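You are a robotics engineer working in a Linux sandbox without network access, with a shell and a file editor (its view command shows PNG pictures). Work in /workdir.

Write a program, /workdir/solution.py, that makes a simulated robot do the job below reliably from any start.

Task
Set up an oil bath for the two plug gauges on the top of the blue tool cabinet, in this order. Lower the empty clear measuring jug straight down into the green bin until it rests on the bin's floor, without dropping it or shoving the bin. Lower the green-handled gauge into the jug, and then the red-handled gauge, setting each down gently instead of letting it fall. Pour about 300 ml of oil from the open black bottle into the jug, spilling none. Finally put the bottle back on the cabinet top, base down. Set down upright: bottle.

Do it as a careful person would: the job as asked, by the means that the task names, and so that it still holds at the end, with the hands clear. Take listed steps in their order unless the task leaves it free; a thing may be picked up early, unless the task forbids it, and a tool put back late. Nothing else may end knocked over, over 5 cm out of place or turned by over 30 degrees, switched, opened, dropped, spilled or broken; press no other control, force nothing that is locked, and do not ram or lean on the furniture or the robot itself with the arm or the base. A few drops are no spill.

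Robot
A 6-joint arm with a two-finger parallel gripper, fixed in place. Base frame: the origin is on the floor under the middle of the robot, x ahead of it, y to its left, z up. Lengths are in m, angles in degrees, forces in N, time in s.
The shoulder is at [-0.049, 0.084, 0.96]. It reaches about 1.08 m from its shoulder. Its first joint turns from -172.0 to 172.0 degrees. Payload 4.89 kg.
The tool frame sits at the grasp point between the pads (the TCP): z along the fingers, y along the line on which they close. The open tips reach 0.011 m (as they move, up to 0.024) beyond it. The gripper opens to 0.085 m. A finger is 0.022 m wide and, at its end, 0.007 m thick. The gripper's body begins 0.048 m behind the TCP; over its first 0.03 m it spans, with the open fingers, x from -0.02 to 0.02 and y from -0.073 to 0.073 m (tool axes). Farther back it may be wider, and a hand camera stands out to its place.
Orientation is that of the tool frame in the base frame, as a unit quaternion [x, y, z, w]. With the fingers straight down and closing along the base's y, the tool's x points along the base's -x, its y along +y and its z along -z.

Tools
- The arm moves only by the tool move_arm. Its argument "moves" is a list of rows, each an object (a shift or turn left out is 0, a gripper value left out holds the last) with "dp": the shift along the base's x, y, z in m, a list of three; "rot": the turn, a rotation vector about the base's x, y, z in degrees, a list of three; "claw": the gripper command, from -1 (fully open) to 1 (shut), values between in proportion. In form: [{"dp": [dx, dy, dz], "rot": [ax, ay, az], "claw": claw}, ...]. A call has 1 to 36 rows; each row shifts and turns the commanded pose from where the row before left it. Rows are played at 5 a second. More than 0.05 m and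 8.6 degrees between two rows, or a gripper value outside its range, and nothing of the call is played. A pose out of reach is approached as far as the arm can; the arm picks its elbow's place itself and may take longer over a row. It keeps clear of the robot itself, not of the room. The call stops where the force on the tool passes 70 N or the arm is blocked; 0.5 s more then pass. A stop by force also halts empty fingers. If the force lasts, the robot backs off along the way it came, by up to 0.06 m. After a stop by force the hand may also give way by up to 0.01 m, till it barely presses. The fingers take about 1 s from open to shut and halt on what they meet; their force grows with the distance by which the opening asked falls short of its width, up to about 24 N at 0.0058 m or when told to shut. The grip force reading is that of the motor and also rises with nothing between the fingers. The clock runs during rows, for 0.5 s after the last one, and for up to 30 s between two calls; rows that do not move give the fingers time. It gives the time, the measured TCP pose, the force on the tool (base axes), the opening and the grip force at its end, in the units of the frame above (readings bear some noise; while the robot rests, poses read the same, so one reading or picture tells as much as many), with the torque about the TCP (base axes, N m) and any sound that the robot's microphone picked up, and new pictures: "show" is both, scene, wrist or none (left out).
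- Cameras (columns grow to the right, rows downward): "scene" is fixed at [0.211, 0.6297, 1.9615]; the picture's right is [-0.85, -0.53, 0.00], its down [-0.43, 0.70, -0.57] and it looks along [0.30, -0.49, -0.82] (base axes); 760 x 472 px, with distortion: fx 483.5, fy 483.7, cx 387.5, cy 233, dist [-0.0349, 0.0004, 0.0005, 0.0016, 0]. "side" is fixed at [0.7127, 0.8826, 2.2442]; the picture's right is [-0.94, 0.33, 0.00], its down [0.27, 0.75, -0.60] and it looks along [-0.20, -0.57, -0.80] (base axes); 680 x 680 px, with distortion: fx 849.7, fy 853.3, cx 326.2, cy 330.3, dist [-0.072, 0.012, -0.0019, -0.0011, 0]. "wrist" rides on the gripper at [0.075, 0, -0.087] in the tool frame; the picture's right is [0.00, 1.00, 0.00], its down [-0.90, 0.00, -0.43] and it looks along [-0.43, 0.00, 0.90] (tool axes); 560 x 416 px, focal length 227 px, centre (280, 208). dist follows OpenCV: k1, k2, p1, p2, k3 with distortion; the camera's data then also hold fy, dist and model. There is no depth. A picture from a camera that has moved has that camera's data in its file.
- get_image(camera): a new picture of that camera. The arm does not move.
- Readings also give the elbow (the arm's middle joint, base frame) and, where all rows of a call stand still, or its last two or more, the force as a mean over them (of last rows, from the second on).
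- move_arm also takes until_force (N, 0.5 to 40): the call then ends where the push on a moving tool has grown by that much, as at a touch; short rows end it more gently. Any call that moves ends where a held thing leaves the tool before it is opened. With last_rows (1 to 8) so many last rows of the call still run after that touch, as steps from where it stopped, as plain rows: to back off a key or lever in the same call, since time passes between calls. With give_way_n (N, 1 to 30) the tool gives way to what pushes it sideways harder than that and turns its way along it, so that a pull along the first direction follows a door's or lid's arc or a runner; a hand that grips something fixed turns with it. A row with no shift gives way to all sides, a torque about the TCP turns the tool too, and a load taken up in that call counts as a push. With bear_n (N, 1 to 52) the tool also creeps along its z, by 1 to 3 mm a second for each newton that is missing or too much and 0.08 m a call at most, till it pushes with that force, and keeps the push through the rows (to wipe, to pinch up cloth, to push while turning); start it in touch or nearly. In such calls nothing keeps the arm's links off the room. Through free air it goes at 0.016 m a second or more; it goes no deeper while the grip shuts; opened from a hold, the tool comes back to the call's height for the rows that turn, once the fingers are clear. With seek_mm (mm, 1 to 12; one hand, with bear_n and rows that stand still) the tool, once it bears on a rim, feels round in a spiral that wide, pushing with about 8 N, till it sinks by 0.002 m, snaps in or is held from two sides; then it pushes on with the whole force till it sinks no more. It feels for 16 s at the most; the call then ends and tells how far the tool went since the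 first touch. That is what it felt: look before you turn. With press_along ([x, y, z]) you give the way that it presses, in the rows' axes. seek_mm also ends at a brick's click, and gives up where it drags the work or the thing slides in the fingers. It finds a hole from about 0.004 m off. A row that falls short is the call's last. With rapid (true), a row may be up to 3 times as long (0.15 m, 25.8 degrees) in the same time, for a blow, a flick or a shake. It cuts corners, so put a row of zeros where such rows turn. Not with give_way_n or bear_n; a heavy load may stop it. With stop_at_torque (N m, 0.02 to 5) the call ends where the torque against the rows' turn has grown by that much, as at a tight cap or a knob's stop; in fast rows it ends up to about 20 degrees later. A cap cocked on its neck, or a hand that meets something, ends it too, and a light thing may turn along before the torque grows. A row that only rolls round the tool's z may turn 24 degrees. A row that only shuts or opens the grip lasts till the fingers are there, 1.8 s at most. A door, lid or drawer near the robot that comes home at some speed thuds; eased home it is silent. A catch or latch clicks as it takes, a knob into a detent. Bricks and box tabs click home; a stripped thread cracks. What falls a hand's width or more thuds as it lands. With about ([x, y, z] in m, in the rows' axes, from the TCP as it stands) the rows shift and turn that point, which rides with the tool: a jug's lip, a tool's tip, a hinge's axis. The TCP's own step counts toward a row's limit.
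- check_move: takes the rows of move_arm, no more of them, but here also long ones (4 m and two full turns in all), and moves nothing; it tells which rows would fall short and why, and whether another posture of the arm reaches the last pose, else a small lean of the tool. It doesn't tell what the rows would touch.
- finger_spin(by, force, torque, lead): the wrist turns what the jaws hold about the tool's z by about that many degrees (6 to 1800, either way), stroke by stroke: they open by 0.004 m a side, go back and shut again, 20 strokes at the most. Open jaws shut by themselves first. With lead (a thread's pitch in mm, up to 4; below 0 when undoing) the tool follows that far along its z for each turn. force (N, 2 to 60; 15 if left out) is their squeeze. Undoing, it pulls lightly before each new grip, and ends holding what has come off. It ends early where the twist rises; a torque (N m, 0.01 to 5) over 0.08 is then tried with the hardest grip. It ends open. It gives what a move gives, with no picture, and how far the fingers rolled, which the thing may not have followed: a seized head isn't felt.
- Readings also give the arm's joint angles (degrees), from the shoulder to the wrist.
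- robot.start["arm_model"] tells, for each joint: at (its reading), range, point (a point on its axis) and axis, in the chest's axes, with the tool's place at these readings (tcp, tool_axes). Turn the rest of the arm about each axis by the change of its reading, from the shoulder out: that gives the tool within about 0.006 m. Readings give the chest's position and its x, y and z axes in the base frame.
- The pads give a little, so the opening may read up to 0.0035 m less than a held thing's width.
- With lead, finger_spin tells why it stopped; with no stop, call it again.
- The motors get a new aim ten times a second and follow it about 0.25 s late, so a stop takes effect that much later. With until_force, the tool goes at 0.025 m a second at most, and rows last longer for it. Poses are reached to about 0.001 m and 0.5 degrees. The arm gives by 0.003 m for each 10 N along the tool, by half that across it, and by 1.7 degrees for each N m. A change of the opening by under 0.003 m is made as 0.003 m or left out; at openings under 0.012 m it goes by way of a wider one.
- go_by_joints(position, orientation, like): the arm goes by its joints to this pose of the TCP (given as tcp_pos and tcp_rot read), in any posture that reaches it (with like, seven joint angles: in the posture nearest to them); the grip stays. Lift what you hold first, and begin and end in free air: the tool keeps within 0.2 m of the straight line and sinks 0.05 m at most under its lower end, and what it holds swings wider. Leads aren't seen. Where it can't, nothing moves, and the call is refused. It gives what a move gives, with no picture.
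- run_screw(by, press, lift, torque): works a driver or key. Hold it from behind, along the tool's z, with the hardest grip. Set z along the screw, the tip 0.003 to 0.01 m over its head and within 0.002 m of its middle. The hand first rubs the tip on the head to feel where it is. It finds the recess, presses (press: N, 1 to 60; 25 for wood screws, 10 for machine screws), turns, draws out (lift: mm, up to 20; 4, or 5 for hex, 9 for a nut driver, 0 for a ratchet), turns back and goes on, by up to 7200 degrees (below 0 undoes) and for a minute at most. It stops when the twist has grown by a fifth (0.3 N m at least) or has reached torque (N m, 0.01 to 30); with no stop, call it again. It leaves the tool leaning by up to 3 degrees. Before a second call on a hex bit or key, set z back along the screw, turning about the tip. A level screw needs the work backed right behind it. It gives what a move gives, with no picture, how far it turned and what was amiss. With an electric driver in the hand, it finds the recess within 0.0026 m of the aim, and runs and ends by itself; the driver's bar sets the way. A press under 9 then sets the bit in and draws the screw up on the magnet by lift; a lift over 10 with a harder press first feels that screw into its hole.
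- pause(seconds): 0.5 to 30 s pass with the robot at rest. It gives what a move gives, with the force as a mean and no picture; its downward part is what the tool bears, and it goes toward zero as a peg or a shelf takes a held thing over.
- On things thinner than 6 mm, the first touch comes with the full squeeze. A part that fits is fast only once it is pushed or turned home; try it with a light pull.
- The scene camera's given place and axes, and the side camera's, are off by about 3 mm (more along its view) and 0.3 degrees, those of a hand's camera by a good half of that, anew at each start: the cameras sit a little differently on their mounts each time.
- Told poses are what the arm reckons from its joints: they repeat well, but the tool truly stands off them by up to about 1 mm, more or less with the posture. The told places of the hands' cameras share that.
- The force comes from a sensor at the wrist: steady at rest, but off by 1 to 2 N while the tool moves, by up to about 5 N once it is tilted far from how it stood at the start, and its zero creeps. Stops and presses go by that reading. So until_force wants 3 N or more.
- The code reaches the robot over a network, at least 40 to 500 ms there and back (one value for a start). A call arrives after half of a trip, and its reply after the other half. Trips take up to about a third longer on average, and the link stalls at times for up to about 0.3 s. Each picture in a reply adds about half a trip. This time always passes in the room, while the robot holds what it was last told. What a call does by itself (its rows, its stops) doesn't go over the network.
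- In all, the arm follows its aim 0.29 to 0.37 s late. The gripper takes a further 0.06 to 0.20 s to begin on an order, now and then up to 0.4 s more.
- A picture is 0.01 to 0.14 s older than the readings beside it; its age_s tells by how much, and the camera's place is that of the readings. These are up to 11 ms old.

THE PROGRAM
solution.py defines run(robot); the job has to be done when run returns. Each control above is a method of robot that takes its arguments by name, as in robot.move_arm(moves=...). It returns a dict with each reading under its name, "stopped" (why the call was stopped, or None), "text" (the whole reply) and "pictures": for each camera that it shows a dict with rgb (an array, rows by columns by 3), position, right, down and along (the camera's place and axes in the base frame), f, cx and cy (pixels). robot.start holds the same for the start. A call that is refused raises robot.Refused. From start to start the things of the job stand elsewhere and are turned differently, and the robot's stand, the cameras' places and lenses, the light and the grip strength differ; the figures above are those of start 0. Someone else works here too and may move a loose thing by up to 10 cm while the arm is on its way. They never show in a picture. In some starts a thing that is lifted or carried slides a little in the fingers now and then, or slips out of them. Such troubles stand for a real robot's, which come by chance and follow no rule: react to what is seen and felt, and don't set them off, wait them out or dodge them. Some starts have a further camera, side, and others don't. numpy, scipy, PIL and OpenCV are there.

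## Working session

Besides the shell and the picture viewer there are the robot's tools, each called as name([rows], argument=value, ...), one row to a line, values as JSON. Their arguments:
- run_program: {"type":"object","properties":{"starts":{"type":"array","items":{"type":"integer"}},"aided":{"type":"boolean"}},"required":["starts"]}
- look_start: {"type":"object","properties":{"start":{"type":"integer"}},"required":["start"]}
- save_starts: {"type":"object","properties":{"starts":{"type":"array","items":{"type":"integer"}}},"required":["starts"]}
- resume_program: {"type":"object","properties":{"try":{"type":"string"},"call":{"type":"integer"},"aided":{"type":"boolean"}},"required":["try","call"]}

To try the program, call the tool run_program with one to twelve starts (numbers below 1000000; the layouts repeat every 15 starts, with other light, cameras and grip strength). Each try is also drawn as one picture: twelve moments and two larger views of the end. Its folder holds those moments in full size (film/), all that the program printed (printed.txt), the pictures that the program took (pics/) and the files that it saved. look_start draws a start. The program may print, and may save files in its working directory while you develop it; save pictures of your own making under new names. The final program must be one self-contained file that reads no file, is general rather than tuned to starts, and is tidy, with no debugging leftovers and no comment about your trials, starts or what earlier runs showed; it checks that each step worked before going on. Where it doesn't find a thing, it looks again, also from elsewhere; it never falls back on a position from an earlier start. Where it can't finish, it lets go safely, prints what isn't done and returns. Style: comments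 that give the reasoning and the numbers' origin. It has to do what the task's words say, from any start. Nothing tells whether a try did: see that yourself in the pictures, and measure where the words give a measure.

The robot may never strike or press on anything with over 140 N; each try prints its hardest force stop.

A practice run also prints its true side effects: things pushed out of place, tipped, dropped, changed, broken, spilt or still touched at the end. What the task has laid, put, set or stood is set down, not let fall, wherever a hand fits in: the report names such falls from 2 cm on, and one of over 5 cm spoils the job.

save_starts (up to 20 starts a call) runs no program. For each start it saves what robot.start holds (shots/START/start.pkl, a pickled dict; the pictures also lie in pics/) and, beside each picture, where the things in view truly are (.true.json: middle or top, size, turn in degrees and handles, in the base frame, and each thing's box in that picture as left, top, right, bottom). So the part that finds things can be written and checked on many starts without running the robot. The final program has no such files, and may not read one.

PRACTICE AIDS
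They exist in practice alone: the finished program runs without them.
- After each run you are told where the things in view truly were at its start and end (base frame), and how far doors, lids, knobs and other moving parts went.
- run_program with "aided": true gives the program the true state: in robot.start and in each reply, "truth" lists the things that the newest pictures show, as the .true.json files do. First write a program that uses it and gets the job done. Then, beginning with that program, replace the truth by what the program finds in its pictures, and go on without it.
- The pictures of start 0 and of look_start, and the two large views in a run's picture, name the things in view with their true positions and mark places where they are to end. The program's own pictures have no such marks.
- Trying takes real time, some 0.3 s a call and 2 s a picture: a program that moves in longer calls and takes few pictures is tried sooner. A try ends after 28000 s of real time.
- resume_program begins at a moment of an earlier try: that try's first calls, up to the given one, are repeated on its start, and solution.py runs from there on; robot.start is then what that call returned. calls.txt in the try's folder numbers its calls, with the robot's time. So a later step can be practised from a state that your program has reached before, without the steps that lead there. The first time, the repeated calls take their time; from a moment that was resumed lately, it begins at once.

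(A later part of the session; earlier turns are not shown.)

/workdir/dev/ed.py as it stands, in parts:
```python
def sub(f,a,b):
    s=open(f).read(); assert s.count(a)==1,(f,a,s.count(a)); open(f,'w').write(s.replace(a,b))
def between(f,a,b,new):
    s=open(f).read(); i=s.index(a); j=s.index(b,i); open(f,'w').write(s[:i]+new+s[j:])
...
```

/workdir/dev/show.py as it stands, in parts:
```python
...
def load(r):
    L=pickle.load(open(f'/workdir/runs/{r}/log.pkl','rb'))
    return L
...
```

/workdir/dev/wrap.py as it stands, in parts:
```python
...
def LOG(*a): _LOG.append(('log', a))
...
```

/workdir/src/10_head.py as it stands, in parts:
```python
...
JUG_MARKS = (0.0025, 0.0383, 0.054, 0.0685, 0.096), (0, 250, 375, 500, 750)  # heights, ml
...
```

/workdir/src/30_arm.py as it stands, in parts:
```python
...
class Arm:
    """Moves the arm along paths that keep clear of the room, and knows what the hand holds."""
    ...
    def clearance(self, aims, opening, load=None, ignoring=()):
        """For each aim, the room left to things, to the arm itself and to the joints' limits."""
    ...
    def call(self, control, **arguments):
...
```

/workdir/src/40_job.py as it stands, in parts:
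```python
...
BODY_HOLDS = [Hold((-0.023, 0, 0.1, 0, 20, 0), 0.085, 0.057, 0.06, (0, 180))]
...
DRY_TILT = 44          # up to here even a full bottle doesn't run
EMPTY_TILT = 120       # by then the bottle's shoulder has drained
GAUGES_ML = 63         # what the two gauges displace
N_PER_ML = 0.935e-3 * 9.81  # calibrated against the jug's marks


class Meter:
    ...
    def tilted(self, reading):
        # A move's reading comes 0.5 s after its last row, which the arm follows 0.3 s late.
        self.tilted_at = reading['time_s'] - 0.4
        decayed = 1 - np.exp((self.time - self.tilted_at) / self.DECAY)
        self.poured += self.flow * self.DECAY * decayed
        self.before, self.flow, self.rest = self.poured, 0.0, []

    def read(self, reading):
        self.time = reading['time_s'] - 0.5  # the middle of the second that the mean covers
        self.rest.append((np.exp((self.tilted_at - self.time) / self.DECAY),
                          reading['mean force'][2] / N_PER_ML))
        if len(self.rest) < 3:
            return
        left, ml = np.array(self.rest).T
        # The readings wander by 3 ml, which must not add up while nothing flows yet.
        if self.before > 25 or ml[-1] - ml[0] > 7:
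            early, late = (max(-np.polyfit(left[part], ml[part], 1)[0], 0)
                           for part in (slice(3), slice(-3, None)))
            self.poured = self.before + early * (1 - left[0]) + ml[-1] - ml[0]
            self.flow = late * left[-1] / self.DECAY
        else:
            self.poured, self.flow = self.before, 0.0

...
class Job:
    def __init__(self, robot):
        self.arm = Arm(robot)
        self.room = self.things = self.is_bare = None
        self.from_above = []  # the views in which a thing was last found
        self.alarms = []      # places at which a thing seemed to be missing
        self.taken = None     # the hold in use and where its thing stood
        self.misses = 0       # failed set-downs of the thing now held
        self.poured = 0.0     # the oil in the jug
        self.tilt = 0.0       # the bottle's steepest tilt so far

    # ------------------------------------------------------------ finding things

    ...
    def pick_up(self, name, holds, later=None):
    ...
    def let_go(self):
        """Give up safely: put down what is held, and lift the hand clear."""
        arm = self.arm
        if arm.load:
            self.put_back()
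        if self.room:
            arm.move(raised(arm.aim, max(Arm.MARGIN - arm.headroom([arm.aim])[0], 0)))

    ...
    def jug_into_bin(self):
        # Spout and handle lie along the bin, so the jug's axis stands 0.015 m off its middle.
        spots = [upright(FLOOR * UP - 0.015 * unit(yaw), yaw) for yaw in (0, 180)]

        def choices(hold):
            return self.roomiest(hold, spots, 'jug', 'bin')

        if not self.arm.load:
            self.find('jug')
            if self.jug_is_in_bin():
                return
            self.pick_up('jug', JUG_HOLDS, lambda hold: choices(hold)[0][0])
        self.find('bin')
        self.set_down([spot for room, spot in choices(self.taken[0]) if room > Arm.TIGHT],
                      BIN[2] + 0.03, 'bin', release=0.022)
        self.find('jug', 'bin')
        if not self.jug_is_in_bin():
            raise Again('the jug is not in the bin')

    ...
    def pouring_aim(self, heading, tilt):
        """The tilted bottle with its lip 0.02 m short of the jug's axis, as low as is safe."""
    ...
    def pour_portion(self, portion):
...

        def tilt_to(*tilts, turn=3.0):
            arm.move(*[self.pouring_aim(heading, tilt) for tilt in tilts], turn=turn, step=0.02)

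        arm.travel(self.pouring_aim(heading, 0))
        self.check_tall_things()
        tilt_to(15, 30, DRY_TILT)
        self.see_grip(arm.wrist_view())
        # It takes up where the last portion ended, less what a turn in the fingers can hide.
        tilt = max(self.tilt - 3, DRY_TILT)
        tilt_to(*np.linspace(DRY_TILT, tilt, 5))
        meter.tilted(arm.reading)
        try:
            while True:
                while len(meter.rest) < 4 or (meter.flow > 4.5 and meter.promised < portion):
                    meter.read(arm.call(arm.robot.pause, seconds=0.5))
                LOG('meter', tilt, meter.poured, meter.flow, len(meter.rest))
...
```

```bash
cd /workdir && cat dev/t55.py dev/t58.py dev/build.sh dev/wrap.py dev/ed.py; ls runs | tail -20
```

```text
from show import *
for r in sys.argv[1:]:
    L=load(r); out=[]; ms=[]; on=False
    for k,a in L:
        if k!='log': continue
        if a[0]=='meter': ms.append(a); on=True; continue
        if ms: out.append('[%s]'%' '.join('%.0f:%.0f'%(m[1],m[2]+1.1*m[3]) for m in ms if m[2]>0 or m is ms[-1])[-60:]); ms=[]; out.append('g%.0f'%g)
        if a[0]=='grip': g=tiltof(a[2])-tiltof(a[4])
        if a[0]=='level': out.append('L%.0f(%.2f)'%(np.interp(a[1],*JUG_MARKS)-GAUGES_ML,a[2]))
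    print(r[4:],*out)
from show import *
for r in sys.argv[1:]:
    L=load(r); out=[]; last=None; tl=None; prev=None
    for k,a in L:
        if k in('log','start'): continue
        o=a[1]
        for x in o.get('truth') or []:
            if x['name']=='motor oil bottle': tl=x.get('tilt',0)
        if 'tcp_rot' not in o or not .05<o['opening']<.062 or o['grip_force']<8: continue
        P=tcp_pose(o); p=aim_of(P)[4]
        if k=='move_arm' and (p<30 and prev is None or p>60):
            prev=1; out.append('%.0f:%+.0f(%.2f)'%(p,tl-(p-20),np.dot(o['torque'],unit(aim_of(P)[3]+90)))); gf=o['grip_force']
    print(r[4:],gf,*(out[:2]+out[5:-1:1])[:22])
cd /workdir; cat src/*.py dev/wrap.py "$@" > solution.py; python -c "import ast;ast.parse(open('solution.py').read())"


# ---- development wrapper
import pickle, traceback, time
_LOG = []
def LOG(*a): _LOG.append(('log', a))
class _Proxy:
    def __init__(s, r): s.r = r; s.start = r.start; s.Refused = r.Refused; _LOG.append(('start', dict(r.start)))
    def __getattr__(s, n):
        f = getattr(s.r, n)
        def g(**k):
            o = f(**k); d = dict(o)
            if d.get('pictures'):
                d['pictures'] = {c: {**p, 'rgb': cv2.imencode('.png', p['rgb'])[1]} for c, p in d['pictures'].items()}
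            _LOG.append((n, (k, d))); return o
        return g
_run = run
def run(robot):
    try: _run(_Proxy(robot))
    except Exception: traceback.print_exc()
    finally:
        out = [(n, tuple(vars(x) if isinstance(x, Fit) else x for x in a)) if n == 'log' else (n, a) for n, a in _LOG]
        pickle.dump(out, open('log.pkl', 'wb'))
def sub(f,a,b):
    s=open(f).read(); assert s.count(a)==1,(f,a,s.count(a)); open(f,'w').write(s.replace(a,b))
def between(f,a,b,new):
    s=open(f).read(); i=s.index(a); j=s.index(b,i); open(f,'w').write(s[:i]+new+s[j:])
H='src/10_head.py'; V='src/20_vision.py'; A='src/30_arm.py'; J='src/40_job.py'
025_start14
025_start7
026_start112
026_start113
026_start114
026_start130
026_start131
026_start132
026_start133
026_start134
026_start135
026_start137
026_start138
026_start141
027_start114
027_start132
027_start134
027_start137
027_start138
027_start141
```

```bash
cd /workdir/dev && python t55.py ../runs/027_start* 2>&1 | cut -c1-260; python t58.py ../runs/027_start* | cut -c1-330; cat show.py | head -40
```

```text
uns/027_start114 [68:22 72:22 76:81 80:159 83:213] g-1 L224(0.30) L208(0.30) [85:39 86:95] g-2 L325(0.35) L304(0.44) L308(0.31) L308(0.45)
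uns/027_start132 [76:66 80:129 84:205] g-1 L256(0.33) L256(0.34) [86:19 87:43] g0 L288(0.31) L292(0.37) L288(0.25) L280(0.45)
uns/027_start134 [64:12 68:12 72:12 76:12 80:12 84:56 88:132 92:208] g0 L220(0.30) L216(0.31) [91:37 93:71] g-2 L308(0.39) L288(0.33) L296(0.32) L280(0.44)
uns/027_start137 [80:26 84:114 88:175 90:228] g0 L248(0.48) L240(0.47) [91:52] g0 L276(0.50) L268(0.50) [91:13] g0 L284(0.48) L272(0.48) L276(0.29) L268(0.49)
uns/027_start138 [4:15 68:15 72:15 76:15 80:15 84:45 88:61 92:82 96:158 99:207] g0 L171(0.28) L178(0.48) [96:139] g-13 L377(0.49) L381(0.48) L390(0.40) L385(0.48)
uns/027_start141 [0:14 64:14 68:14 72:14 76:14 80:14 84:14 88:68 92:158 95:207] g-1 L212(0.48) L197(0.46) [92:16 94:58 96:58 97:79] g-4 L338(0.47) L321(0.46) L325(0.43) L342(0.44)
uns/027_start114 26.4 20:-0(0.10) 64:-0(-0.16) 77:-1(-0.11) 81:-1(-0.15) 85:-1(-0.15) 89:-1(-0.11) 93:-1(-0.07) 97:-2(-0.11) 101:-1(-0.10) 104:-2(-0.09) 92:-2(-0.11) 68:-2(-0.16) 102:-2(-0.09) 104:-2(-0.10) 106:-2(-0.15) 108:-2(-0.05)
uns/027_start132 31.5 20:-0(-0.06) 63:-1(0.04) 77:-0(-0.07) 81:+0(0.04) 85:-0(-0.12) 89:-0(-0.16) 93:-0(-0.01) 97:+0(-0.03) 101:-0(-0.07) 105:+0(-0.09) 93:-0(-0.02) 63:-0(0.00) 101:-0(-0.13) 103:+0(-0.08) 105:+0(-0.18) 106:+0(-0.06) 107:+0(-0.05)
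uns/027_start134 20.8 20:+0(0.01) 65:+0(0.09) 76:-1(-0.03) 80:-1(-0.07) 84:-1(-0.08) 88:-11(-0.14) 92:-10(-0.15) 96:-10(-0.24) 100:-10(-0.19) 104:-10(-0.24) 108:-10(-0.23) 112:-11(-0.29) 100:-10(-0.22) 72:-10(0.05) 111:-10(-0.26) 113:-10(-0.29) 115:-10(-0.27)
uns/027_start137 41.7 20:-0(0.03) 64:+0(0.00) 76:+0(-0.14) 80:-0(-0.13) 84:+0(-0.17) 88:-0(-0.17) 92:+0(-0.21) 96:-0(-0.24) 100:+0(-0.16) 104:-0(-0.14) 108:+0(-0.10) 110:+0(-0.15) 98:+0(-0.03) 63:+0(-0.01) 107:-0(-0.17) 109:-0(-0.17) 111:-0(-0.16) 99:-0(-0.17) 64:+1(0.03) 108:+1(-0.19) 109:+1(-0.22) 111:+0(-0.20)
uns/027_start138 23.2 20:+0(-0.27) 63:-0(-0.11) 76:-0(-0.04) 80:-1(-0.12) 84:-14(-0.05) 88:-14(-0.08) 92:-13(-0.12) 96:-14(-0.11) 100:-14(-0.11) 104:-14(-0.10) 108:-14(-0.16) 112:-14(-0.14) 116:-14(-0.15) 119:-14(-0.15) 107:-14(-0.08) 76:-14(-0.05) 129:-14(-0.19)
uns/027_start141 32.7 20:-0(-0.23) 65:-2(-0.00) 81:-8(-0.02) 85:-8(0.01) 89:-8(-0.04) 93:-8(-0.09) 97:-8(-0.10) 101:-8(-0.10) 105:-8(-0.06) 109:-8(-0.01) 113:-8(-0.02) 116:-8(-0.02) 104:-8(0.12) 70:-8(0.00) 115:-8(0.06) 118:-8(0.06) 119:-8(0.10) 121:-8(0.10)
from common import *
np.set_printoptions(suppress=True)
def load(r):
    L=pickle.load(open(f'/workdir/runs/{r}/log.pkl','rb'))
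    return L
def pic(o,c='wrist'):
    p=dict(o['pictures'][c]); p['rgb']=cv2.imdecode(p['rgb'],1) if p['rgb'].ndim<3 else p['rgb']; return p
def tiltof(P): return np.degrees(np.arctan2(P[:3,2]@unit(bearing(P[:3,1])-90),P[2,2]))
CEN={'jug':(0.015,0,.0725),'bottle':(0,0,.1113),'green':(0,0,.0485),'red':(0,0,.0485)}
FULL={'jug':'measuring jug','bottle':'motor oil bottle','green':'green plug gauge','red':'red plug gauge'}
if __name__=='__main__':
  for r in sys.argv[2:]:
    L=load(r); T={}; raw={}; t=0; n=0; print('==',r); mode=sys.argv[1]
    for i,(k,a) in enumerate(L):
        if k=='start': T.update(truth_spots(a.get('truth') or []))
        elif k!='log':
            n+=1; o=a[1]; t=o.get('time_s',t); T.update(truth_spots(o.get('truth') or [])); raw.update({x['name']:x for x in o.get('truth') or []})
            if o.get('stopped') and 'as was asked' not in o['stopped']: print(n,t,'STOP',o['stopped'])
            if o.get('pictures'): cam=list(o['pictures'])[0][0]; pi=i
        elif a[0]=='sight' and 's' in mode:
            nm,same,other,last=a[1:]; f=other if other['total']>1.15*same['total'] else same
            print(n,f'[{pi}]',cam,'sight',nm,'%.2f/%.2f'%(same['quality'],other['quality']),'moved %.0f'%(apart(f['pose'],last)*1e3),err(nm,f['pose'],T[nm]) if nm in T else '')
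        elif a[0]=='grip' and 'g' in mode:
            nm,f,q,last=a[1:]; x=raw.get(FULL[nm])
            print(n,f'[{pi}]','grip',nm,'%.2f'%q,'tilt %.1f nominal %.1f'%(tiltof(f),tiltof(last)),'d',np.round((place(f,CEN[nm])-place(last,CEN[nm]))*1e3),*(('true',x['tilt'],np.round((place(f,CEN[nm])-x['centre'])*1e3)) if x else ()))
        elif a[0] not in('sight','grip') and (a[0][0] in mode):
            print(n,t,*[np.round(x,4 if isinstance(x,np.ndarray) or abs(x)<1 else 1) if isinstance(x,(float,np.ndarray)) else x for x in a])
```

```bash
cd /workdir && cat src/20_vision.py
```

```text
# ---------------------------------------------------------------- pictures

class View:
    """One picture with its camera.  `blocking` are convex bodies that hide what lies behind."""

    def __init__(self, picture, blocking=()):
        self.eye = np.array(picture['position'], float)
        self.axes = np.array([picture[k] for k in ('right', 'down', 'along')], float)
        self.f = np.array([picture['f'], picture.get('fy', picture['f'])], np.float32)
        self.centre = np.array([picture['cx'], picture['cy']], np.float32) - 0.5
        self.dist = [float(k) for k in picture.get('dist', ())]
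        rgb = picture['rgb'].astype(np.float32)
        # Walls, floor and mat are grey, so the median pixel's tint is the colour cast.
        tints = ((rgb + 5) / (rgb.mean(2, keepdims=True) + 5))[::4, ::4].reshape(-1, 3)
        r, g, b = cv2.split(rgb / np.median(tints, 0))
        colours = {'green': g - np.maximum(r, b), 'blue': b - r, 'yellow': np.minimum(r, g) - b,
                   'red': r - np.maximum(g, b) - abs(g - b)}  # the last term keeps wood out
        self.maps = {name: np.maximum(values, 0) for name, values in colours.items()}
        # The logarithm makes dark-on-dark edges count; the offset keeps the grain down.
        self.maps['light'] = np.log((r + g + b) / 3 + 15)
        self.maps['peak'] = np.log(np.maximum(np.maximum(r, g), b) + 15)
        self.blurred = {}
        self.open = np.ones(r.shape, np.float32)
        for body in blocking:
            self.hide(body)

    def hide(self, body):
        body = body[(body - self.eye) @ self.axes[2] > 0.01]
        if len(body) > 2:
            hull = cv2.convexHull(self.project(body).clip(-3000, 3000).astype(np.int32))
            cv2.fillConvexPoly(self.open, hull, 0)

    def project(self, points):
        c = (points - self.eye).astype(np.float32) @ self.axes.T.astype(np.float32)
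        xy = c[..., :2] / np.maximum(c[..., 2:], 0.005)
        if self.dist:
            k1, k2, p1, p2, k3 = self.dist
            xy = xy.clip(-1.3, 1.3)  # the lens polynomial folds back far outside the picture
            x, y = xy[..., 0], xy[..., 1]
            rr = x * x + y * y
            gain = 1 + rr * (k1 + rr * (k2 + rr * k3))
            xy = np.stack([x * gain + 2 * p1 * x * y + p2 * (rr + 2 * x * x),
                           y * gain + 2 * p2 * x * y + p1 * (rr + 2 * y * y)], -1)
        return xy * self.f + self.centre

    def pixels_per_m(self, point):
        return float(self.f[0]) / max((point - self.eye) @ self.axes[2], 0.05)

    def sample(self, name, blur, pixels):
        if (name, blur) not in self.blurred:
            self.blurred[name, blur] = cv2.GaussianBlur(self.maps[name], (0, 0), blur)
        return cv2.remap(self.blurred[name, blur], pixels, None, cv2.INTER_LINEAR,
                         borderMode=cv2.BORDER_REPLICATE)

    def shows(self, pixels):
        return cv2.remap(self.open, pixels, None, cv2.INTER_NEAREST)


def trace(view, corners, count, closed=True):
    """Evenly spread points on a line through corners, and its normals in the picture.

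    The normals point outward where the line runs anticlockwise as the camera sees it.
    """
    if closed:
        corners = np.vstack([corners, corners[:1]])
    steps = np.diff(view.project(corners), axis=0)
    lengths = np.hypot(*steps.T) + 1e-6
    ends = np.cumsum(lengths)
    at = (np.arange(count) + 0.5) / count * ends[-1]
    i = np.searchsorted(ends, at)
    part = ((ends[i] - at) / lengths[i])[:, None]
    normals = steps[i, ::-1] / lengths[i, None] * (-1, 1)
    return corners[i] * part + corners[i + 1] * (1 - part), normals.astype(np.float32)


def loop(view, points):
    """Like trace, for a closed line whose points are given."""
    pixels = view.project(points)
    steps = np.roll(pixels, -1, 0) - np.roll(pixels, 1, 0)
    return points, steps[:, ::-1] * np.float32((-1, 1)) / (np.hypot(*steps.T)[:, None] + 1e-6)


def silhouette(view, body, count):
    order = cv2.convexHull(view.project(body), clockwise=True, returnPoints=False)[:, 0]
    return trace(view, body[order], count)


# A model gives a thing's lines in a view as (points, normals, map, kind, contrast), where kind
# is "inside" (the map is higher within), "ridge" (a thin bright line) or "black".  contrast is the
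# step in that map that counts as half a match.

def cabinet_lines(view, pose):
    a, b = MAT
    corners = [(a, b, 0.005), (a, -b, 0.005), (-a, -b, 0.005), (-a, b, 0.005)]
    return [(*trace(view, place(pose, corners), 160), 'blue', 'inside', 15)]


def bin_lines(view, pose):
    a, b, h = BIN
    # The walls lean out by 4 mm.  The front one is cut down to 0.075 between two posts.
    body = [(x * (a - d), y * (b - d), z) for x in (1, -1) for y in (1, -1)
            for z, d in ((0.0, 0.004), (h, 0.0))]
    notch = [(a, y * (b - 0.012), z) for y, z in ((-1, h), (-1, 0.075), (1, 0.075), (1, h))]
    points, normals = silhouette(view, place(pose, body), 120)
    p = local_to(pose, points)
    gap = (p[:, 0] > a - 0.001) & (abs(p[:, 1]) < b - 0.012) & (p[:, 2] > h - 0.001)
    lines = [(points[~gap], normals[~gap], 'green', 'inside', 15)]
    if gap.any():
        cut, across = trace(view, place(pose, notch), int(gap.sum()), closed=False)
        outward = np.sign(across[len(across) // 2] @ normals[gap][0])
        lines.append((cut, across * outward, 'green', 'inside', 15))
    rim = [(x * (a - 0.0015), y * (b - 0.0015), h) for x, y in ((1, 1), (-1, 1), (-1, -1), (1, -1))]
    return lines + [(*trace(view, place(pose, rim), 60, closed=False), 'light', 'ridge', 0.06)]


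def jug_rim():
    """The rim is round but for the spout, which rises out of it over 45 degrees either side."""
    t = np.arange(0.0, 360.0, 3.0)
    spout = np.interp(abs(t - 180), (0, 5, 10, 20, 30, 45), (1, 0.9, 0.68, 0.3, 0.09, 0))
    return unit(t) * (JUG_R + (SPOUT_R - JUG_R) * spout)[:, None] + JUG_H * UP


JUG_RIM, JUG_FOOT = jug_rim(), ring(JUG_FOOT_R, JUG_FOOT_R, 0.003, 48)
JUG_HANDLE = np.array([(0.062, -0.0105, 0.13), (0.096, -0.0105, 0.125),
                       (0.096, 0.0105, 0.125), (0.062, 0.0105, 0.13)])


def jug_lines(view, pose):
    rim, foot = loop(view, place(pose, JUG_RIM)), loop(view, place(pose, JUG_FOOT))
    # The floor is a bright disc only where it is seen through the mouth; elsewhere, a thin line.
    eye = local_to(pose, view.eye)
    at_rim = JUG_FOOT + (eye - JUG_FOOT) * JUG_H / eye[2]
    bare = np.hypot(*at_rim.T[:2]) < JUG_R - 0.003
    # The spout tells the yaw, so its 60 degrees of the rim count three times.
    spout = [(rim[0][50:71], rim[1][50:71], 'light', 'ridge', 0.06)] * 2
    return [(*rim, 'light', 'ridge', 0.06), *spout,
            (foot[0][bare], foot[1][bare], 'light', 'inside', 0.1),
            (foot[0][~bare], foot[1][~bare], 'light', 'ridge', 0.06),
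            (*trace(view, place(pose, JUG_HANDLE), 24, closed=False), 'light', 'inside', 0.1)]


BOTTLE_RINGS = [ring(a, b, z, 32, power) for z, a, b, power in BOTTLE]
# The bottle has a waist at the shoulder and at the neck; these three pieces are each convex.
BOTTLE_PIECES = [np.vstack(BOTTLE_RINGS[first:last]) for first, last in ((0, 5), (4, 8), (7, 9))]


def bottle_lines(view, pose):
    pieces = [place(pose, piece) for piece in BOTTLE_PIECES]
    hulls = [cv2.convexHull(view.project(piece)) for piece in pieces]
    lines = []
    for i, count in enumerate((90, 40, 30)):
        points, normals = silhouette(view, pieces[i], count)
        # The dark mouth shows against the body; other edges only where no piece lies behind.
        free = local_to(pose, points)[:, 2] > BOTTLE_H - 0.001
        for j, pixel in enumerate((view.project(points) + 2 * normals).tolist()):
            free[j] |= all(cv2.pointPolygonTest(hull, pixel, False) < 0 for hull in hulls)
        lines.append((points[free], normals[free], 'peak', 'black', 0.12))
    return lines


GAUGE_HANDLE = np.vstack([ring(r, r, z, 12) for r, z in (
    (GAUGE_R, PLUG_H), (GAUGE_R, GAUGE_H - 0.003), (GAUGE_R - 0.003, GAUGE_H))])
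PLUG_TOP = ring(PLUG_R, PLUG_R, PLUG_H)


def gauge_model(colour):
    """The coloured handle on its bright steel plug."""
    def lines(view, pose):
        return [(*silhouette(view, place(pose, GAUGE_HANDLE), 48), colour, 'inside', 20),
                (*loop(view, place(pose, PLUG_TOP)), 'light', 'inside', 0.3)]
    return lines


STAMP_KNOB = np.vstack([ring(0.015 * np.cos(t), 0.015 * np.cos(t), 0.063 + 0.015 * np.sin(t), 10)
                        for t in np.linspace(-1.3, 1.3, 6)])


def stamp_lines(view, pose):
    """The wooden knob of the rubber stamp, the only tall piece of the clutter."""
    return [(*silhouette(view, place(pose, STAMP_KNOB), 24), 'yellow', 'inside', 12)]


def finger_lines(view, pose):
    """The light edges of the two open fingers, in the tool's frame."""
    edges = [[(0.011, side * y, z) for y in (0.0441, 0.0492) for z in (-0.0271, 0.007)]
             for side in (1, -1)]
    return [(*silhouette(view, place(pose, edge), 40), 'light', 'inside', 0.2) for edge in edges]


def oil_model(height):
    """The far edge of an oil surface at this height, which shows through the jug's mouth."""
    def lines(view, pose):
        radius = JUG_FLOOR_R + height * JUG_SLOPE
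        points, normals = loop(view, place(pose, ring(radius, radius, height, 96)))
        far = abs(wrap(bearing(points - origin(pose)) - bearing(origin(pose) - view.eye))) < 60
        return [(points[far], normals[far], 'yellow', 'inside', 15)]
    return lines


def edge_strength(view, name, kind, blur, pixels, reach):
    """How strongly a line of this kind shows at pixels; reach leads from there to its outside."""
    def at(offset):
        return view.sample(name, blur, pixels + offset)

    inner, outer = at(-reach), at(reach)
    if kind == 'inside':
        return inner - outer
    jump, crest = abs(inner - outer), at(0) - (inner + outer) / 2
    if kind == 'ridge':
        return np.maximum(crest - jump / 4, 0)
    # Black and glossy: its edge may be darker or brighter than what lies behind, but it is even
    # along its length, and within it is dark (4.9 is the logarithm of a mid grey).
    lengthways = reach[:, ::-1] * np.float32((1, -1))
    uneven = abs(at(lengthways) - at(-lengthways))
    return (np.maximum(jump, 2 * crest) - uneven) * ((4.9 - at(-2 * reach)) / 0.4).clip(0, 1)


def match(model, views, pose, shifts, step):
    """How well the views show the model at pose + each of shifts: (summed match, points seen).

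    A point's match lies between -1 and 1.  `step`, the spacing of the shifts, sets how far from
    a line the picture is sampled.
    """
    total, seen = np.zeros(len(shifts)), np.zeros(len(shifts))
    for view in views:
        step_px = step * view.pixels_per_m(place(pose, (0, 0, 0.1)))
        blur = max(0.7, round(0.6 * step_px) / 2)
        for points, normals, name, kind, contrast in model(view, pose):
            if not len(points):
                continue
            reach = normals * np.float32(max(1.7 if kind == 'ridge' else 1.3, 0.7 * step_px))
            pixels = view.project(points + shifts[:, None])
            strength = edge_strength(view, name, kind, blur, pixels, reach)
            shown = view.shows(pixels)
            total += (shown * strength / (abs(strength) + contrast)).sum(1)
            seen += shown.sum(1)
    return total, seen


@dataclass(order=True)
class Fit:
    total: float
    seen: float
    pose: np.ndarray = field(compare=False)
    quality: float = field(compare=False, default=0.0)


def grid(step, count, directions):
    """Shifts on a square grid, count of them along each of the directions."""
    k = (np.arange(count) - (count - 1) / 2) * step
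    return np.stack([part.ravel() for part in np.meshgrid(*[k] * len(directions))], 1) @ directions


def best_near(model, views, pose, angles, step, count, directions=LEVEL):
    """The best fit among some turns about the vertical and a grid of shifts."""
    shifts, fits = grid(step, count, directions), []
    for angle in angles:
        trial = turned(pose, UP, angle, origin(pose))
        total, seen = match(model, views, trial, shifts, step)
        i = int(total.argmax())
        fits.append(Fit(total[i], seen[i], shifted(trial, shifts[i])))
    return max(fits)


def refine(model, views, pose, step, turn, directions=LEVEL):
    """Climb to the best fit with ever finer steps.  Its quality is the mean match."""
    while True:
        angles = (0, -turn, turn) if turn else (0,)
        for _ in range(4):
            fit = best_near(model, views, pose, angles, step, 5, directions)
            change, pose = abs(fit.pose - pose), fit.pose
            if change[:3, :3].max() < 1e-6 and change.max() < 1.5 * step:
                break
        if step < 0.0006:
            # What is mostly hidden must not pass on the strength of a few points.
            in_one_view = sum(len(line[0]) for line in model(views[0], pose))
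            fit.quality = fit.total / max(fit.seen, 0.6 * in_one_view)
            return fit
        step, turn = step / 2, turn / 2


def fit_in_hand(model, view, tool, held):
    """Where a thing is now that was taken at `held`, and the quality of that fit.

    Between the pads it can only slide in their plane and turn about the line that joins them.  One
    view tells these apart poorly, so each 0.01 m of slide and each 10 degrees of turn have to buy
    a better match, by about as much as a change of background can feign.
    """
    plane, angle, shift = tool[:3, [0, 2]].T, 0.0, np.zeros(3)
    for step, count, turns in ((0.003, 13, np.arange(-27, 28, 3)), (0.001, 5, np.arange(-2, 3))):
        shifts, fits = shift + grid(step, count, plane), []
        for turn in angle + turns:
            pose = turned(held, tool[:3, 1], turn, origin(tool))
            total, seen = match(model, [view], pose, shifts, step)
            quality = total / np.maximum(seen, 20)
            score = quality - 6 * np.linalg.norm(shifts, axis=1) - 0.004 * abs(turn)
            fits.append((score.max(), turn, score.argmax(), quality[score.argmax()]))
        _, angle, i, quality = max(fits)
        shift = shifts[i]
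    return shifted(turned(held, tool[:3, 1], angle, origin(tool)), shift), quality


CELL = 0.06  # over such a square a thing's outline in the picture hardly changes


def search(kind, views, cells):
    """Best fit of an upright thing within the CELL-wide squares around the poses `cells`."""
    model, step = kind.model, kind.step
    count = int(np.ceil(CELL / step))
    rough = [best_near(model, views, cell, kind.rough_yaws, step, count) for cell in cells]
    finer = [best_near(model, views, fit.pose, kind.yaws, step / 2, 7)
             for fit in nlargest(5, rough)]
    fits = [refine(model, views, fit.pose, step / 2, kind.turn)
            for fit in nlargest(2 if kind.turn else 4, finer)]
    if kind.turn:
        # The spout, or the bin's low front, is a small part of the outline and only tells once
        # the rest fits: so all yaws are tried once more.
        again = best_near(model, views, max(fits).pose, np.arange(0, 360, 4), 0.001, 3)
        fits.append(refine(model, views, again.pose, 0.001, 2))
        flipped = refine(model, views, turned(fits[-1].pose, UP, 180, origin(again.pose)), step, 0)
        fits.append(refine(model, views, flipped.pose, 0.001, 2))
    # A good match in one view has to beat a poor one in three, as of the red cap for a red gauge.
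    return max(fits, key=lambda fit: fit.total * abs(fit.quality))


def cells_near(pose, along, across):
    return [shifted(pose, pose[:3, :3] @ (x * CELL, y * CELL, 0))
            for x in range(-along, along + 1) for y in range(-across, across + 1)]


def find_cabinet(views):
    """The dark mat inside its blue lip, sought in a map of the room at the height of the mat."""
    step, count = 0.008, 301
    k = (np.arange(count) - count // 2) * step
    plane = np.stack([*np.meshgrid(k, k), np.full((count, count), TOP + 0.005)], -1)
    blue, dark = np.zeros((2, count, count), np.float32)
    for view in views:
        pixels = view.project(plane)
        shown, light = view.shows(pixels), np.exp(view.sample('light', 1.0, pixels))
        is_blue = (view.sample('blue', 1.0, pixels) / light / 0.4).clip(0, 1)
        blue += shown * is_blue
        dark += shown * (1 - is_blue) * ((130 - light) / 40).clip(-1, 1)
    near = plane[count // 2 - 55:count // 2 + 56, count // 2 - 55:count // 2 + 56]
    found = []
    for yaw in range(0, 180, 3):
        edge = (abs(local_to(upright(TOP * UP, yaw), near))[..., :2] - MAT).max(-1)
        lip, border, mat = abs(edge - 0.006) < 0.01, abs(edge + 0.019) < 0.011, edge < 0
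        score = (cv2.filter2D(blue, -1, lip / lip.sum() - border / border.sum())
                 + cv2.filter2D(dark, -1, mat / mat.sum()))
        row, column = np.unravel_index(score.argmax(), score.shape)
        found.append((score.max(), k[column], k[row], yaw))
    _, x, y, yaw = max(found)
    # The cabinet faces the robot: its x is made to point away from it, to the wall.
    yaw += 0 if unit(yaw) @ (x, y, 0) > 0 else 180
    return refine(cabinet_lines, views, upright((x, y, TOP), yaw), step, 1.5)


def bare_mat(views, cabinet):
    """A test for level points: is the mat there seen to be free of flat clutter?"""
    step = 0.004
    xs, ys = np.arange(-MAT[0], MAT[0], step), np.arange(-MAT[1], MAT[1], step)
    plane = place(cabinet, np.stack(np.broadcast_arrays(xs[:, None], ys, 0.005), -1))
    clean = np.zeros(plane.shape[:2], bool)
    for view in views:
        pixels = view.project(plane)
        peak = view.sample('peak', 1.0, pixels)
        # The mat's mottling and the shadows are soft; clutter has sharp edges or colour.
        rough = abs(peak - cv2.blur(peak, (5, 5))) > 0.09
        coloured = peak - view.sample('light', 1.0, pixels) > 0.2
        busy = (rough | coloured | (view.shows(pixels) == 0)).astype(np.uint8)
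        clean |= cv2.dilate(busy, np.ones((7, 7), np.uint8)) == 0

    def test(points):
        index = np.round((local_to(cabinet, points)[:, :2] + MAT) / step).astype(int)
        on_mat = ((index >= 3) & (index + 3 < clean.shape)).all()
        return on_mat and clean[tuple(index.T)].all()
    return test


@dataclass
class Kind:
    """What is known of a thing beforehand."""
    model: object
    step: float        # spacing of the rough search, about the width of its finest line
    rough_yaws: tuple
    yaws: tuple
    least: float       # the least quality that counts as found
    solids: list       # boxes with round corners: middle x, half length, half width, radius, height
    shell: np.ndarray = None   # points on its surface, to keep clear of things when it is carried

    @property
    def turn(self):
        return 4.0 if len(self.yaws) > 1 else 0.0


def gauge_kind(colour):
    shell = np.vstack([ring(PLUG_R, PLUG_R, z, 8) for z in (0, PLUG_H, 0.06)])
    solids = [(0, 0, 0, PLUG_R, PLUG_H), (0, 0, 0, 0.0105, GAUGE_H)]
    return Kind(gauge_model(colour), 0.006, (0,), (0,), 0.28, solids, shell)


JUG_SHELL = np.vstack([ring(r, r, z, 16) for r, z in ((0.025, 0), (JUG_FOOT_R, 0), (0.053, 0.07))]
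                      + [JUG_RIM[::6], JUG_HANDLE, (HANDLE_R, 0, 0.04)])
BOTTLE_SHELL = np.vstack([ring(0.0585, 0.029, z, 12, 5) for z in np.arange(0, 0.14, 0.025)]
                         + [points[::4] for points in BOTTLE_RINGS[1:]])
KINDS = {
    'bin': Kind(bin_lines, 0.012, range(0, 180, 15), range(0, 360, 10), 0.38,
                [(0, *BIN[:2], 0, BIN[2])]),
    'jug': Kind(jug_lines, 0.004, (0, 180), range(0, 360, 10), 0.24,
                [(0, 0, 0, 0.06, JUG_H), ((HANDLE_R - SPOUT_R) / 2, 0.075, 0, 0.012, JUG_H)],
                JUG_SHELL),
    'bottle': Kind(bottle_lines, 0.006, range(0, 180, 20), range(0, 180, 10), 0.35,
                   [(0, 0.049, 0.019, 0.01, 0.168), (0, 0.02, 0, 0.024, 0.19),
                    (0, 0, 0, 0.018, 0.222)], BOTTLE_SHELL),
    'green': gauge_kind('green'),
    'red': gauge_kind('red'),
    'stamp': Kind(stamp_lines, 0.008, (0,), (0,), 0.35,
                  [(0, 0, 0, 0.035, 0.03), (0, 0, 0, 0.016, 0.078)]),
}
```

```bash
cd /workdir/dev && cat t56.py; cat > t59.py <<'E'
from show import *
for r in sys.argv[1:]:
    L=load(r); rest=[]; print(r); first=None
    for k,a in L:
        if k=='pause' and 'mean force' in a[1] and a[0]['seconds']==.5:
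            rest.append((a[1]['time_s'],a[1]['mean force'][2]/N_PER_ML))
        elif k=='move_arm': t0=a[1]['time_s']; f0=a[1]['ft_force'][2]/N_PER_ML
        elif k=='log' and a[0]=='meter':
            if a[1]>75: print('  %.1f p%.0f f%.1f |'%a[1:4],'abs %.0f'%rest[0][1],' '.join('%.1fs:%+.0f'%(t-t0,m-rest[0][1]) for t,m in rest))
            rest=[]
        elif k=='log' and a[0]=='poured': print(' poured %.0f'%a[1])
E
python t59.py 027_start141 027_start137 027_start114 027_start134 027_start132
```

```text
from show import *
r=sys.argv[1]; t0,t1=map(float,sys.argv[2:4]); L=load(r); cur=[]; head=''
for k,a in L:
    if k in('log','start') or 'time_s' not in a[1]: continue
    o=a[1]
    if not t0<o['time_s']<t1: continue
    if k=='pause': cur.append(o['mean force'][2]/N_PER_ML)
    elif k=='move_arm':
        if cur: print(head,*['%.0f'%(c-cur[0]) for c in cur[1:]])
        cur=[]; head='%.0f p%.0f:'%(o['time_s'],aim_of(tcp_pose(o))[4])
027_start141
 poured 0
  76.0 p14 f0.0 | abs -668 1.3s:+0 2.5s:-2 3.7s:+0 4.9s:+2
  80.0 p14 f0.0 | abs -612 1.2s:+0 2.4s:+0 3.6s:+0 4.8s:+0
  84.0 p14 f0.0 | abs -653 1.2s:+0 2.4s:+1 3.6s:+3 4.9s:+2
  88.0 p63 f4.5 | abs -631 1.2s:+0 2.4s:+13 3.6s:+24 4.8s:+29
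  92.0 p154 f3.8 | abs -543 1.2s:+0 2.4s:+25 3.6s:+39 4.9s:+47 6.1s:+55
  94.8 p202 f4.0 | abs -457 1.2s:+0 2.5s:+14 3.7s:+20 4.9s:+29
 poured 205
  91.8 p14 f1.7 | abs -508 1.2s:+0 2.5s:+3 3.7s:+5 4.9s:+10
  94.3 p54 f3.5 | abs -443 1.2s:+0 2.4s:+11 3.6s:+17 4.8s:+24
  95.6 p54 f3.3 | abs -391 1.2s:+0 2.4s:-15 3.6s:-7 4.8s:-3
  96.9 p77 f2.0 | abs -470 1.2s:+0 2.4s:+4 3.7s:+10 4.9s:+12
 poured 329
027_start137
 poured 0
  76.0 p0 f0.0 | abs -725 1.3s:+0 2.7s:+5 4.0s:+2 5.4s:+3
  80.0 p25 f1.6 | abs -736 1.3s:+0 2.7s:+7 4.0s:+14 5.4s:+13
  84.0 p110 f3.8 | abs -672 1.3s:+0 2.7s:+20 4.0s:+37 5.4s:+48 6.7s:+53
  88.0 p171 f3.7 | abs -605 1.4s:+0 2.7s:+16 4.1s:+26 5.4s:+33
  89.9 p224 f4.0 | abs -552 1.4s:+0 2.7s:+11 4.1s:+23 5.4s:+28
 poured 244
  86.9 p0 f0.0 | abs -440 1.3s:+0 2.7s:+4 4.0s:-1 5.4s:-3
  89.1 p0 f0.0 | abs -444 1.3s:+0 2.7s:+2 4.0s:+3 5.3s:+4
  91.3 p47 f5.1 | abs -495 1.3s:+0 2.7s:+10 4.0s:+19 5.3s:+32
 poured 272
  88.3 p0 f0.0 | abs -422 1.5s:+0 2.8s:+3 4.1s:+3 5.5s:+1
  89.5 p0 f0.0 | abs -436 1.4s:+0 2.7s:-1 4.1s:+0 5.4s:+0
  90.7 p11 f1.6 | abs -420 1.4s:+0 2.7s:+2 4.0s:+1 5.4s:+10
 poured 278
027_start114
 poured 0
  76.0 p77 f3.8 | abs -818 1.2s:+0 2.4s:+20 3.5s:+26 4.7s:+33
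  80.0 p155 f4.0 | abs -715 1.2s:+0 2.3s:+15 3.5s:+33 4.7s:+39 5.8s:+47
  82.7 p210 f3.0 | abs -649 1.2s:+0 2.3s:+19 3.5s:+26 4.7s:+29
 poured 216
  79.7 p0 f0.0 | abs -624 1.2s:+0 2.3s:-2 3.5s:+2 4.7s:+3
  82.2 p0 f0.0 | abs -608 1.2s:+0 2.3s:-1 3.5s:+4 4.7s:+5
  84.7 p38 f1.1 | abs -549 1.2s:+0 2.4s:+7 3.5s:+14 4.7s:+23 5.8s:+31 7.0s:+26
  86.4 p90 f4.1 | abs -505 1.2s:+0 2.4s:+17 3.5s:+24 4.7s:+32
 poured 314
027_start134
 poured 0
  76.0 p12 f0.0 | abs -854 1.1s:+0 2.1s:-7 3.2s:-3 4.3s:-5
  80.0 p12 f0.0 | abs -817 1.1s:+0 2.2s:-1 3.3s:+2 4.3s:+3
  84.0 p51 f4.3 | abs -753 1.1s:+0 2.2s:+11 3.3s:+19 4.4s:+25
  88.0 p129 f3.1 | abs -729 1.0s:+0 2.2s:+21 3.3s:+32 4.4s:+43 5.5s:+51 6.6s:+52
  92.0 p205 f3.1 | abs -602 1.1s:+0 2.2s:+21 3.3s:+29 4.4s:+40 5.5s:+49 6.6s:+50
 poured 218
  89.0 p0 f0.0 | abs -535 1.1s:+0 2.2s:-4 3.2s:-9 4.3s:-11
  91.5 p33 f3.7 | abs -591 1.1s:+0 2.2s:+9 3.3s:+16 4.4s:+21
  93.1 p66 f4.4 | abs -481 1.1s:+0 2.2s:+5 3.3s:+14 4.4s:+20
 poured 298
027_start132
 poured 0
  76.0 p62 f3.7 | abs -909 1.1s:+0 2.2s:+17 3.3s:+28 4.4s:+35 5.5s:+40
  80.0 p125 f3.1 | abs -790 1.1s:+0 2.1s:+12 3.3s:+23 4.3s:+31 5.4s:+37 6.5s:+40
  84.0 p200 f4.5 | abs -654 1.1s:+0 2.2s:+22 3.3s:+33 4.4s:+44 5.5s:+47
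 poured 256
  81.0 p0 f0.0 | abs -702 1.1s:+0 2.2s:-1 3.3s:+2 4.4s:+3
  82.6 p0 f0.0 | abs -650 1.1s:+0 2.2s:+2 3.3s:+3 4.4s:+0
  84.2 p0 f0.0 | abs -690 1.1s:+0 2.2s:+2 3.3s:+2 4.4s:+3
  85.8 p18 f1.7 | abs -712 1.1s:+0 2.2s:+5 3.3s:+9 4.4s:+11
  87.0 p41 f2.3 | abs -692 1.1s:+0 2.2s:+7 3.3s:+10 4.4s:+14
 poured 290
```

```bash
cd /workdir && cp -r src dev/src_027 && python - <<'E'
import sys; sys.path.insert(0,'dev')
from ed import *
sub(J,"""N_PER_ML = 0.935e-3 * 9.81  # calibrated against the jug's marks
""","""N_PER_ML = 0.935e-3 * 9.81  # calibrated against the jug's marks
ML_PER_DEGREE = 21     # what more tilt lets out of a running bottle, by the same marks
""")
sub(J,"        if len(self.rest) < 3:\n","        if len(self.rest) < 2:\n")
sub(J,"""        self.tilt = 0.0       # the bottle's steepest tilt so far
""","""        self.tilt = 0.0       # the bottle's steepest tilt so far
        self.lead = 0.0       # by how much the hand's pitch was seen to exceed that
""")
sub(J,"""        if not self.arm.load:
            self.pick_up('bottle', BODY_HOLDS)
""","""        if not self.arm.load:
            self.pick_up('bottle', BODY_HOLDS)
            self.tilt = min(self.tilt, DRY_TILT)  # what was found out with another grip is void
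""")
between(J,"        # It takes up where the last portion ended","            if arm.load:\n                # A quick tilt back","""        # The bottle may have turned in the fingers, before or after the last portion's end.  So it
        # takes up short of both that portion's tilt and the one at which the hand stands as then.
        lead = self.pouring_aim(heading, DRY_TILT)[4] - DRY_TILT
        as_then = self.tilt + self.lead - lead if self.tilt > DRY_TILT else np.inf
        drained = min(as_then, self.tilt)
        tilt, count = max(drained - 3, DRY_TILT), 0.0
        tilt_to(*np.linspace(DRY_TILT, tilt, 5))
        meter.tilted(arm.reading)
        try:
            while True:
                while meter.promised < portion and (len(meter.rest) < 4 or meter.flow > 4.5):
                    meter.read(arm.call(arm.robot.pause, seconds=0.5))
                # The meter can miss a whole step.  The tilt gained on the last portion can't, but
                # it only counts as far as the meter bears out that oil is running.
                count = np.clip(ML_PER_DEGREE * (tilt - as_then), meter.promised,
                                2.5 * meter.promised)
                LOG('meter', tilt, meter.poured, meter.flow, len(meter.rest), count, lead)
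                if count >= portion - 12:  # within half of the least step
                    break
                most = 4 if portion > 150 else 2.5  # which keeps the stream thin
                further = tilt + np.clip((portion - count) / ML_PER_DEGREE, 1.2, most)
                aim = self.pouring_aim(heading, further)
                if further > EMPTY_TILT or arm.clearance([aim], arm.opening, arm.load) < Arm.TIGHT:
                    break
                tilt = further
                tilt_to(tilt)
                meter.tilted(arm.reading)
        finally:
            self.tilt, self.lead = max(tilt, drained), lead
            self.poured += max(count, meter.promised)
""")
E
grep -n "self.tilt" src/40_job.py; sed -n '/def pour_portion/,/def oil_seen/p' src/40_job.py
```

```text
53:        self.poured = self.flow = self.time = self.tilted_at = self.before = 0.0
58:        self.tilted_at = reading['time_s'] - 0.4
59:        decayed = 1 - np.exp((self.time - self.tilted_at) / self.DECAY)
65:        self.rest.append((np.exp((self.tilted_at - self.time) / self.DECAY),
95:        self.tilt = 0.0       # the bottle's steepest tilt so far
490:            self.tilt = min(self.tilt, DRY_TILT)  # what was found out with another grip is void
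538:        as_then = self.tilt + self.lead - lead if self.tilt > DRY_TILT else np.inf
539:        drained = min(as_then, self.tilt)
563:            self.tilt, self.lead = max(tilt, drained), lead
592:            seen = self.oil_seen() if self.tilt else None
600:            if self.tilt > EMPTY_TILT - 4:
    def pour_portion(self, portion):
        """Tilt the bottle step by step till about so many ml have run out, and right it again."""
        arm, meter, heading = self.arm, Meter(), self.pouring_heading()

        def tilt_to(*tilts, turn=3.0):
            arm.move(*[self.pouring_aim(heading, tilt) for tilt in tilts], turn=turn, step=0.02)

        arm.travel(self.pouring_aim(heading, 0))
        self.check_tall_things()
        tilt_to(15, 30, DRY_TILT)
        self.see_grip(arm.wrist_view())
        # The bottle may have turned in the fingers, before or after the last portion's end.  So it
        # takes up short of both that portion's tilt and the one at which the hand stands as then.
        lead = self.pouring_aim(heading, DRY_TILT)[4] - DRY_TILT
        as_then = self.tilt + self.lead - lead if self.tilt > DRY_TILT else np.inf
        drained = min(as_then, self.tilt)
        tilt, count = max(drained - 3, DRY_TILT), 0.0
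        tilt_to(*np.linspace(DRY_TILT, tilt, 5))
        meter.tilted(arm.reading)
        try:
            while True:
                while meter.promised < portion and (len(meter.rest) < 4 or meter.flow > 4.5):
                    meter.read(arm.call(arm.robot.pause, seconds=0.5))
                # The meter can miss a whole step.  The tilt gained on the last portion can't, but
                # it only counts as far as the meter bears out that oil is running.
                count = np.clip(ML_PER_DEGREE * (tilt - as_then), meter.promised,
                                2.5 * meter.promised)
                LOG('meter', tilt, meter.poured, meter.flow, len(meter.rest), count, lead)
                if count >= portion - 12:  # within half of the least step
                    break
                most = 4 if portion > 150 else 2.5  # which keeps the stream thin
                further = tilt + np.clip((portion - count) / ML_PER_DEGREE, 1.2, most)
                aim = self.pouring_aim(heading, further)
                if further > EMPTY_TILT or arm.clearance([aim], arm.opening, arm.load) < Arm.TIGHT:
                    break
                tilt = further
                tilt_to(tilt)
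                meter.tilted(arm.reading)
        finally:
            self.tilt, self.lead = max(tilt, drained), lead
            self.poured += max(count, meter.promised)
            if arm.load:
                # A quick tilt back cuts the stream; the lip stays over the jug for the last drops.
                tilt_to(tilt - 12, turn=6)
                arm.call(arm.robot.pause, seconds=2)
                tilt_to(*np.linspace(tilt - 12, 20, 6)[1:])

    def oil_seen(self):
```

```bash
cd /workdir && cat > dev/t55.py <<'E'
from show import *
for r in sys.argv[1:]:
    r=r.rstrip('/').split('/')[-1]
    L=load(r); out=[]; ms=[]
    for k,a in L:
        if k!='log': continue
        if a[0]=='meter': ms.append(a); continue
        if ms:
            s=['%.0f:%.0f'%(m[1],m[2]+1.1*m[3])+('/%.0f'%m[5] if m[5]>m[2]+1.1*m[3]+1 else '') for m in ms if m[2]>0 or m is ms[-1]]
            out.append('[g%.0f %s]'%(20-ms[0][6],' '.join(s[-5:]))); ms=[]
        if a[0]=='level': out.append('L%.0f'%(np.interp(a[1],*JUG_MARKS)-GAUGES_ML))
    print(r[4:],*out)
E
bash dev/build.sh
```

```text
(no output)
```

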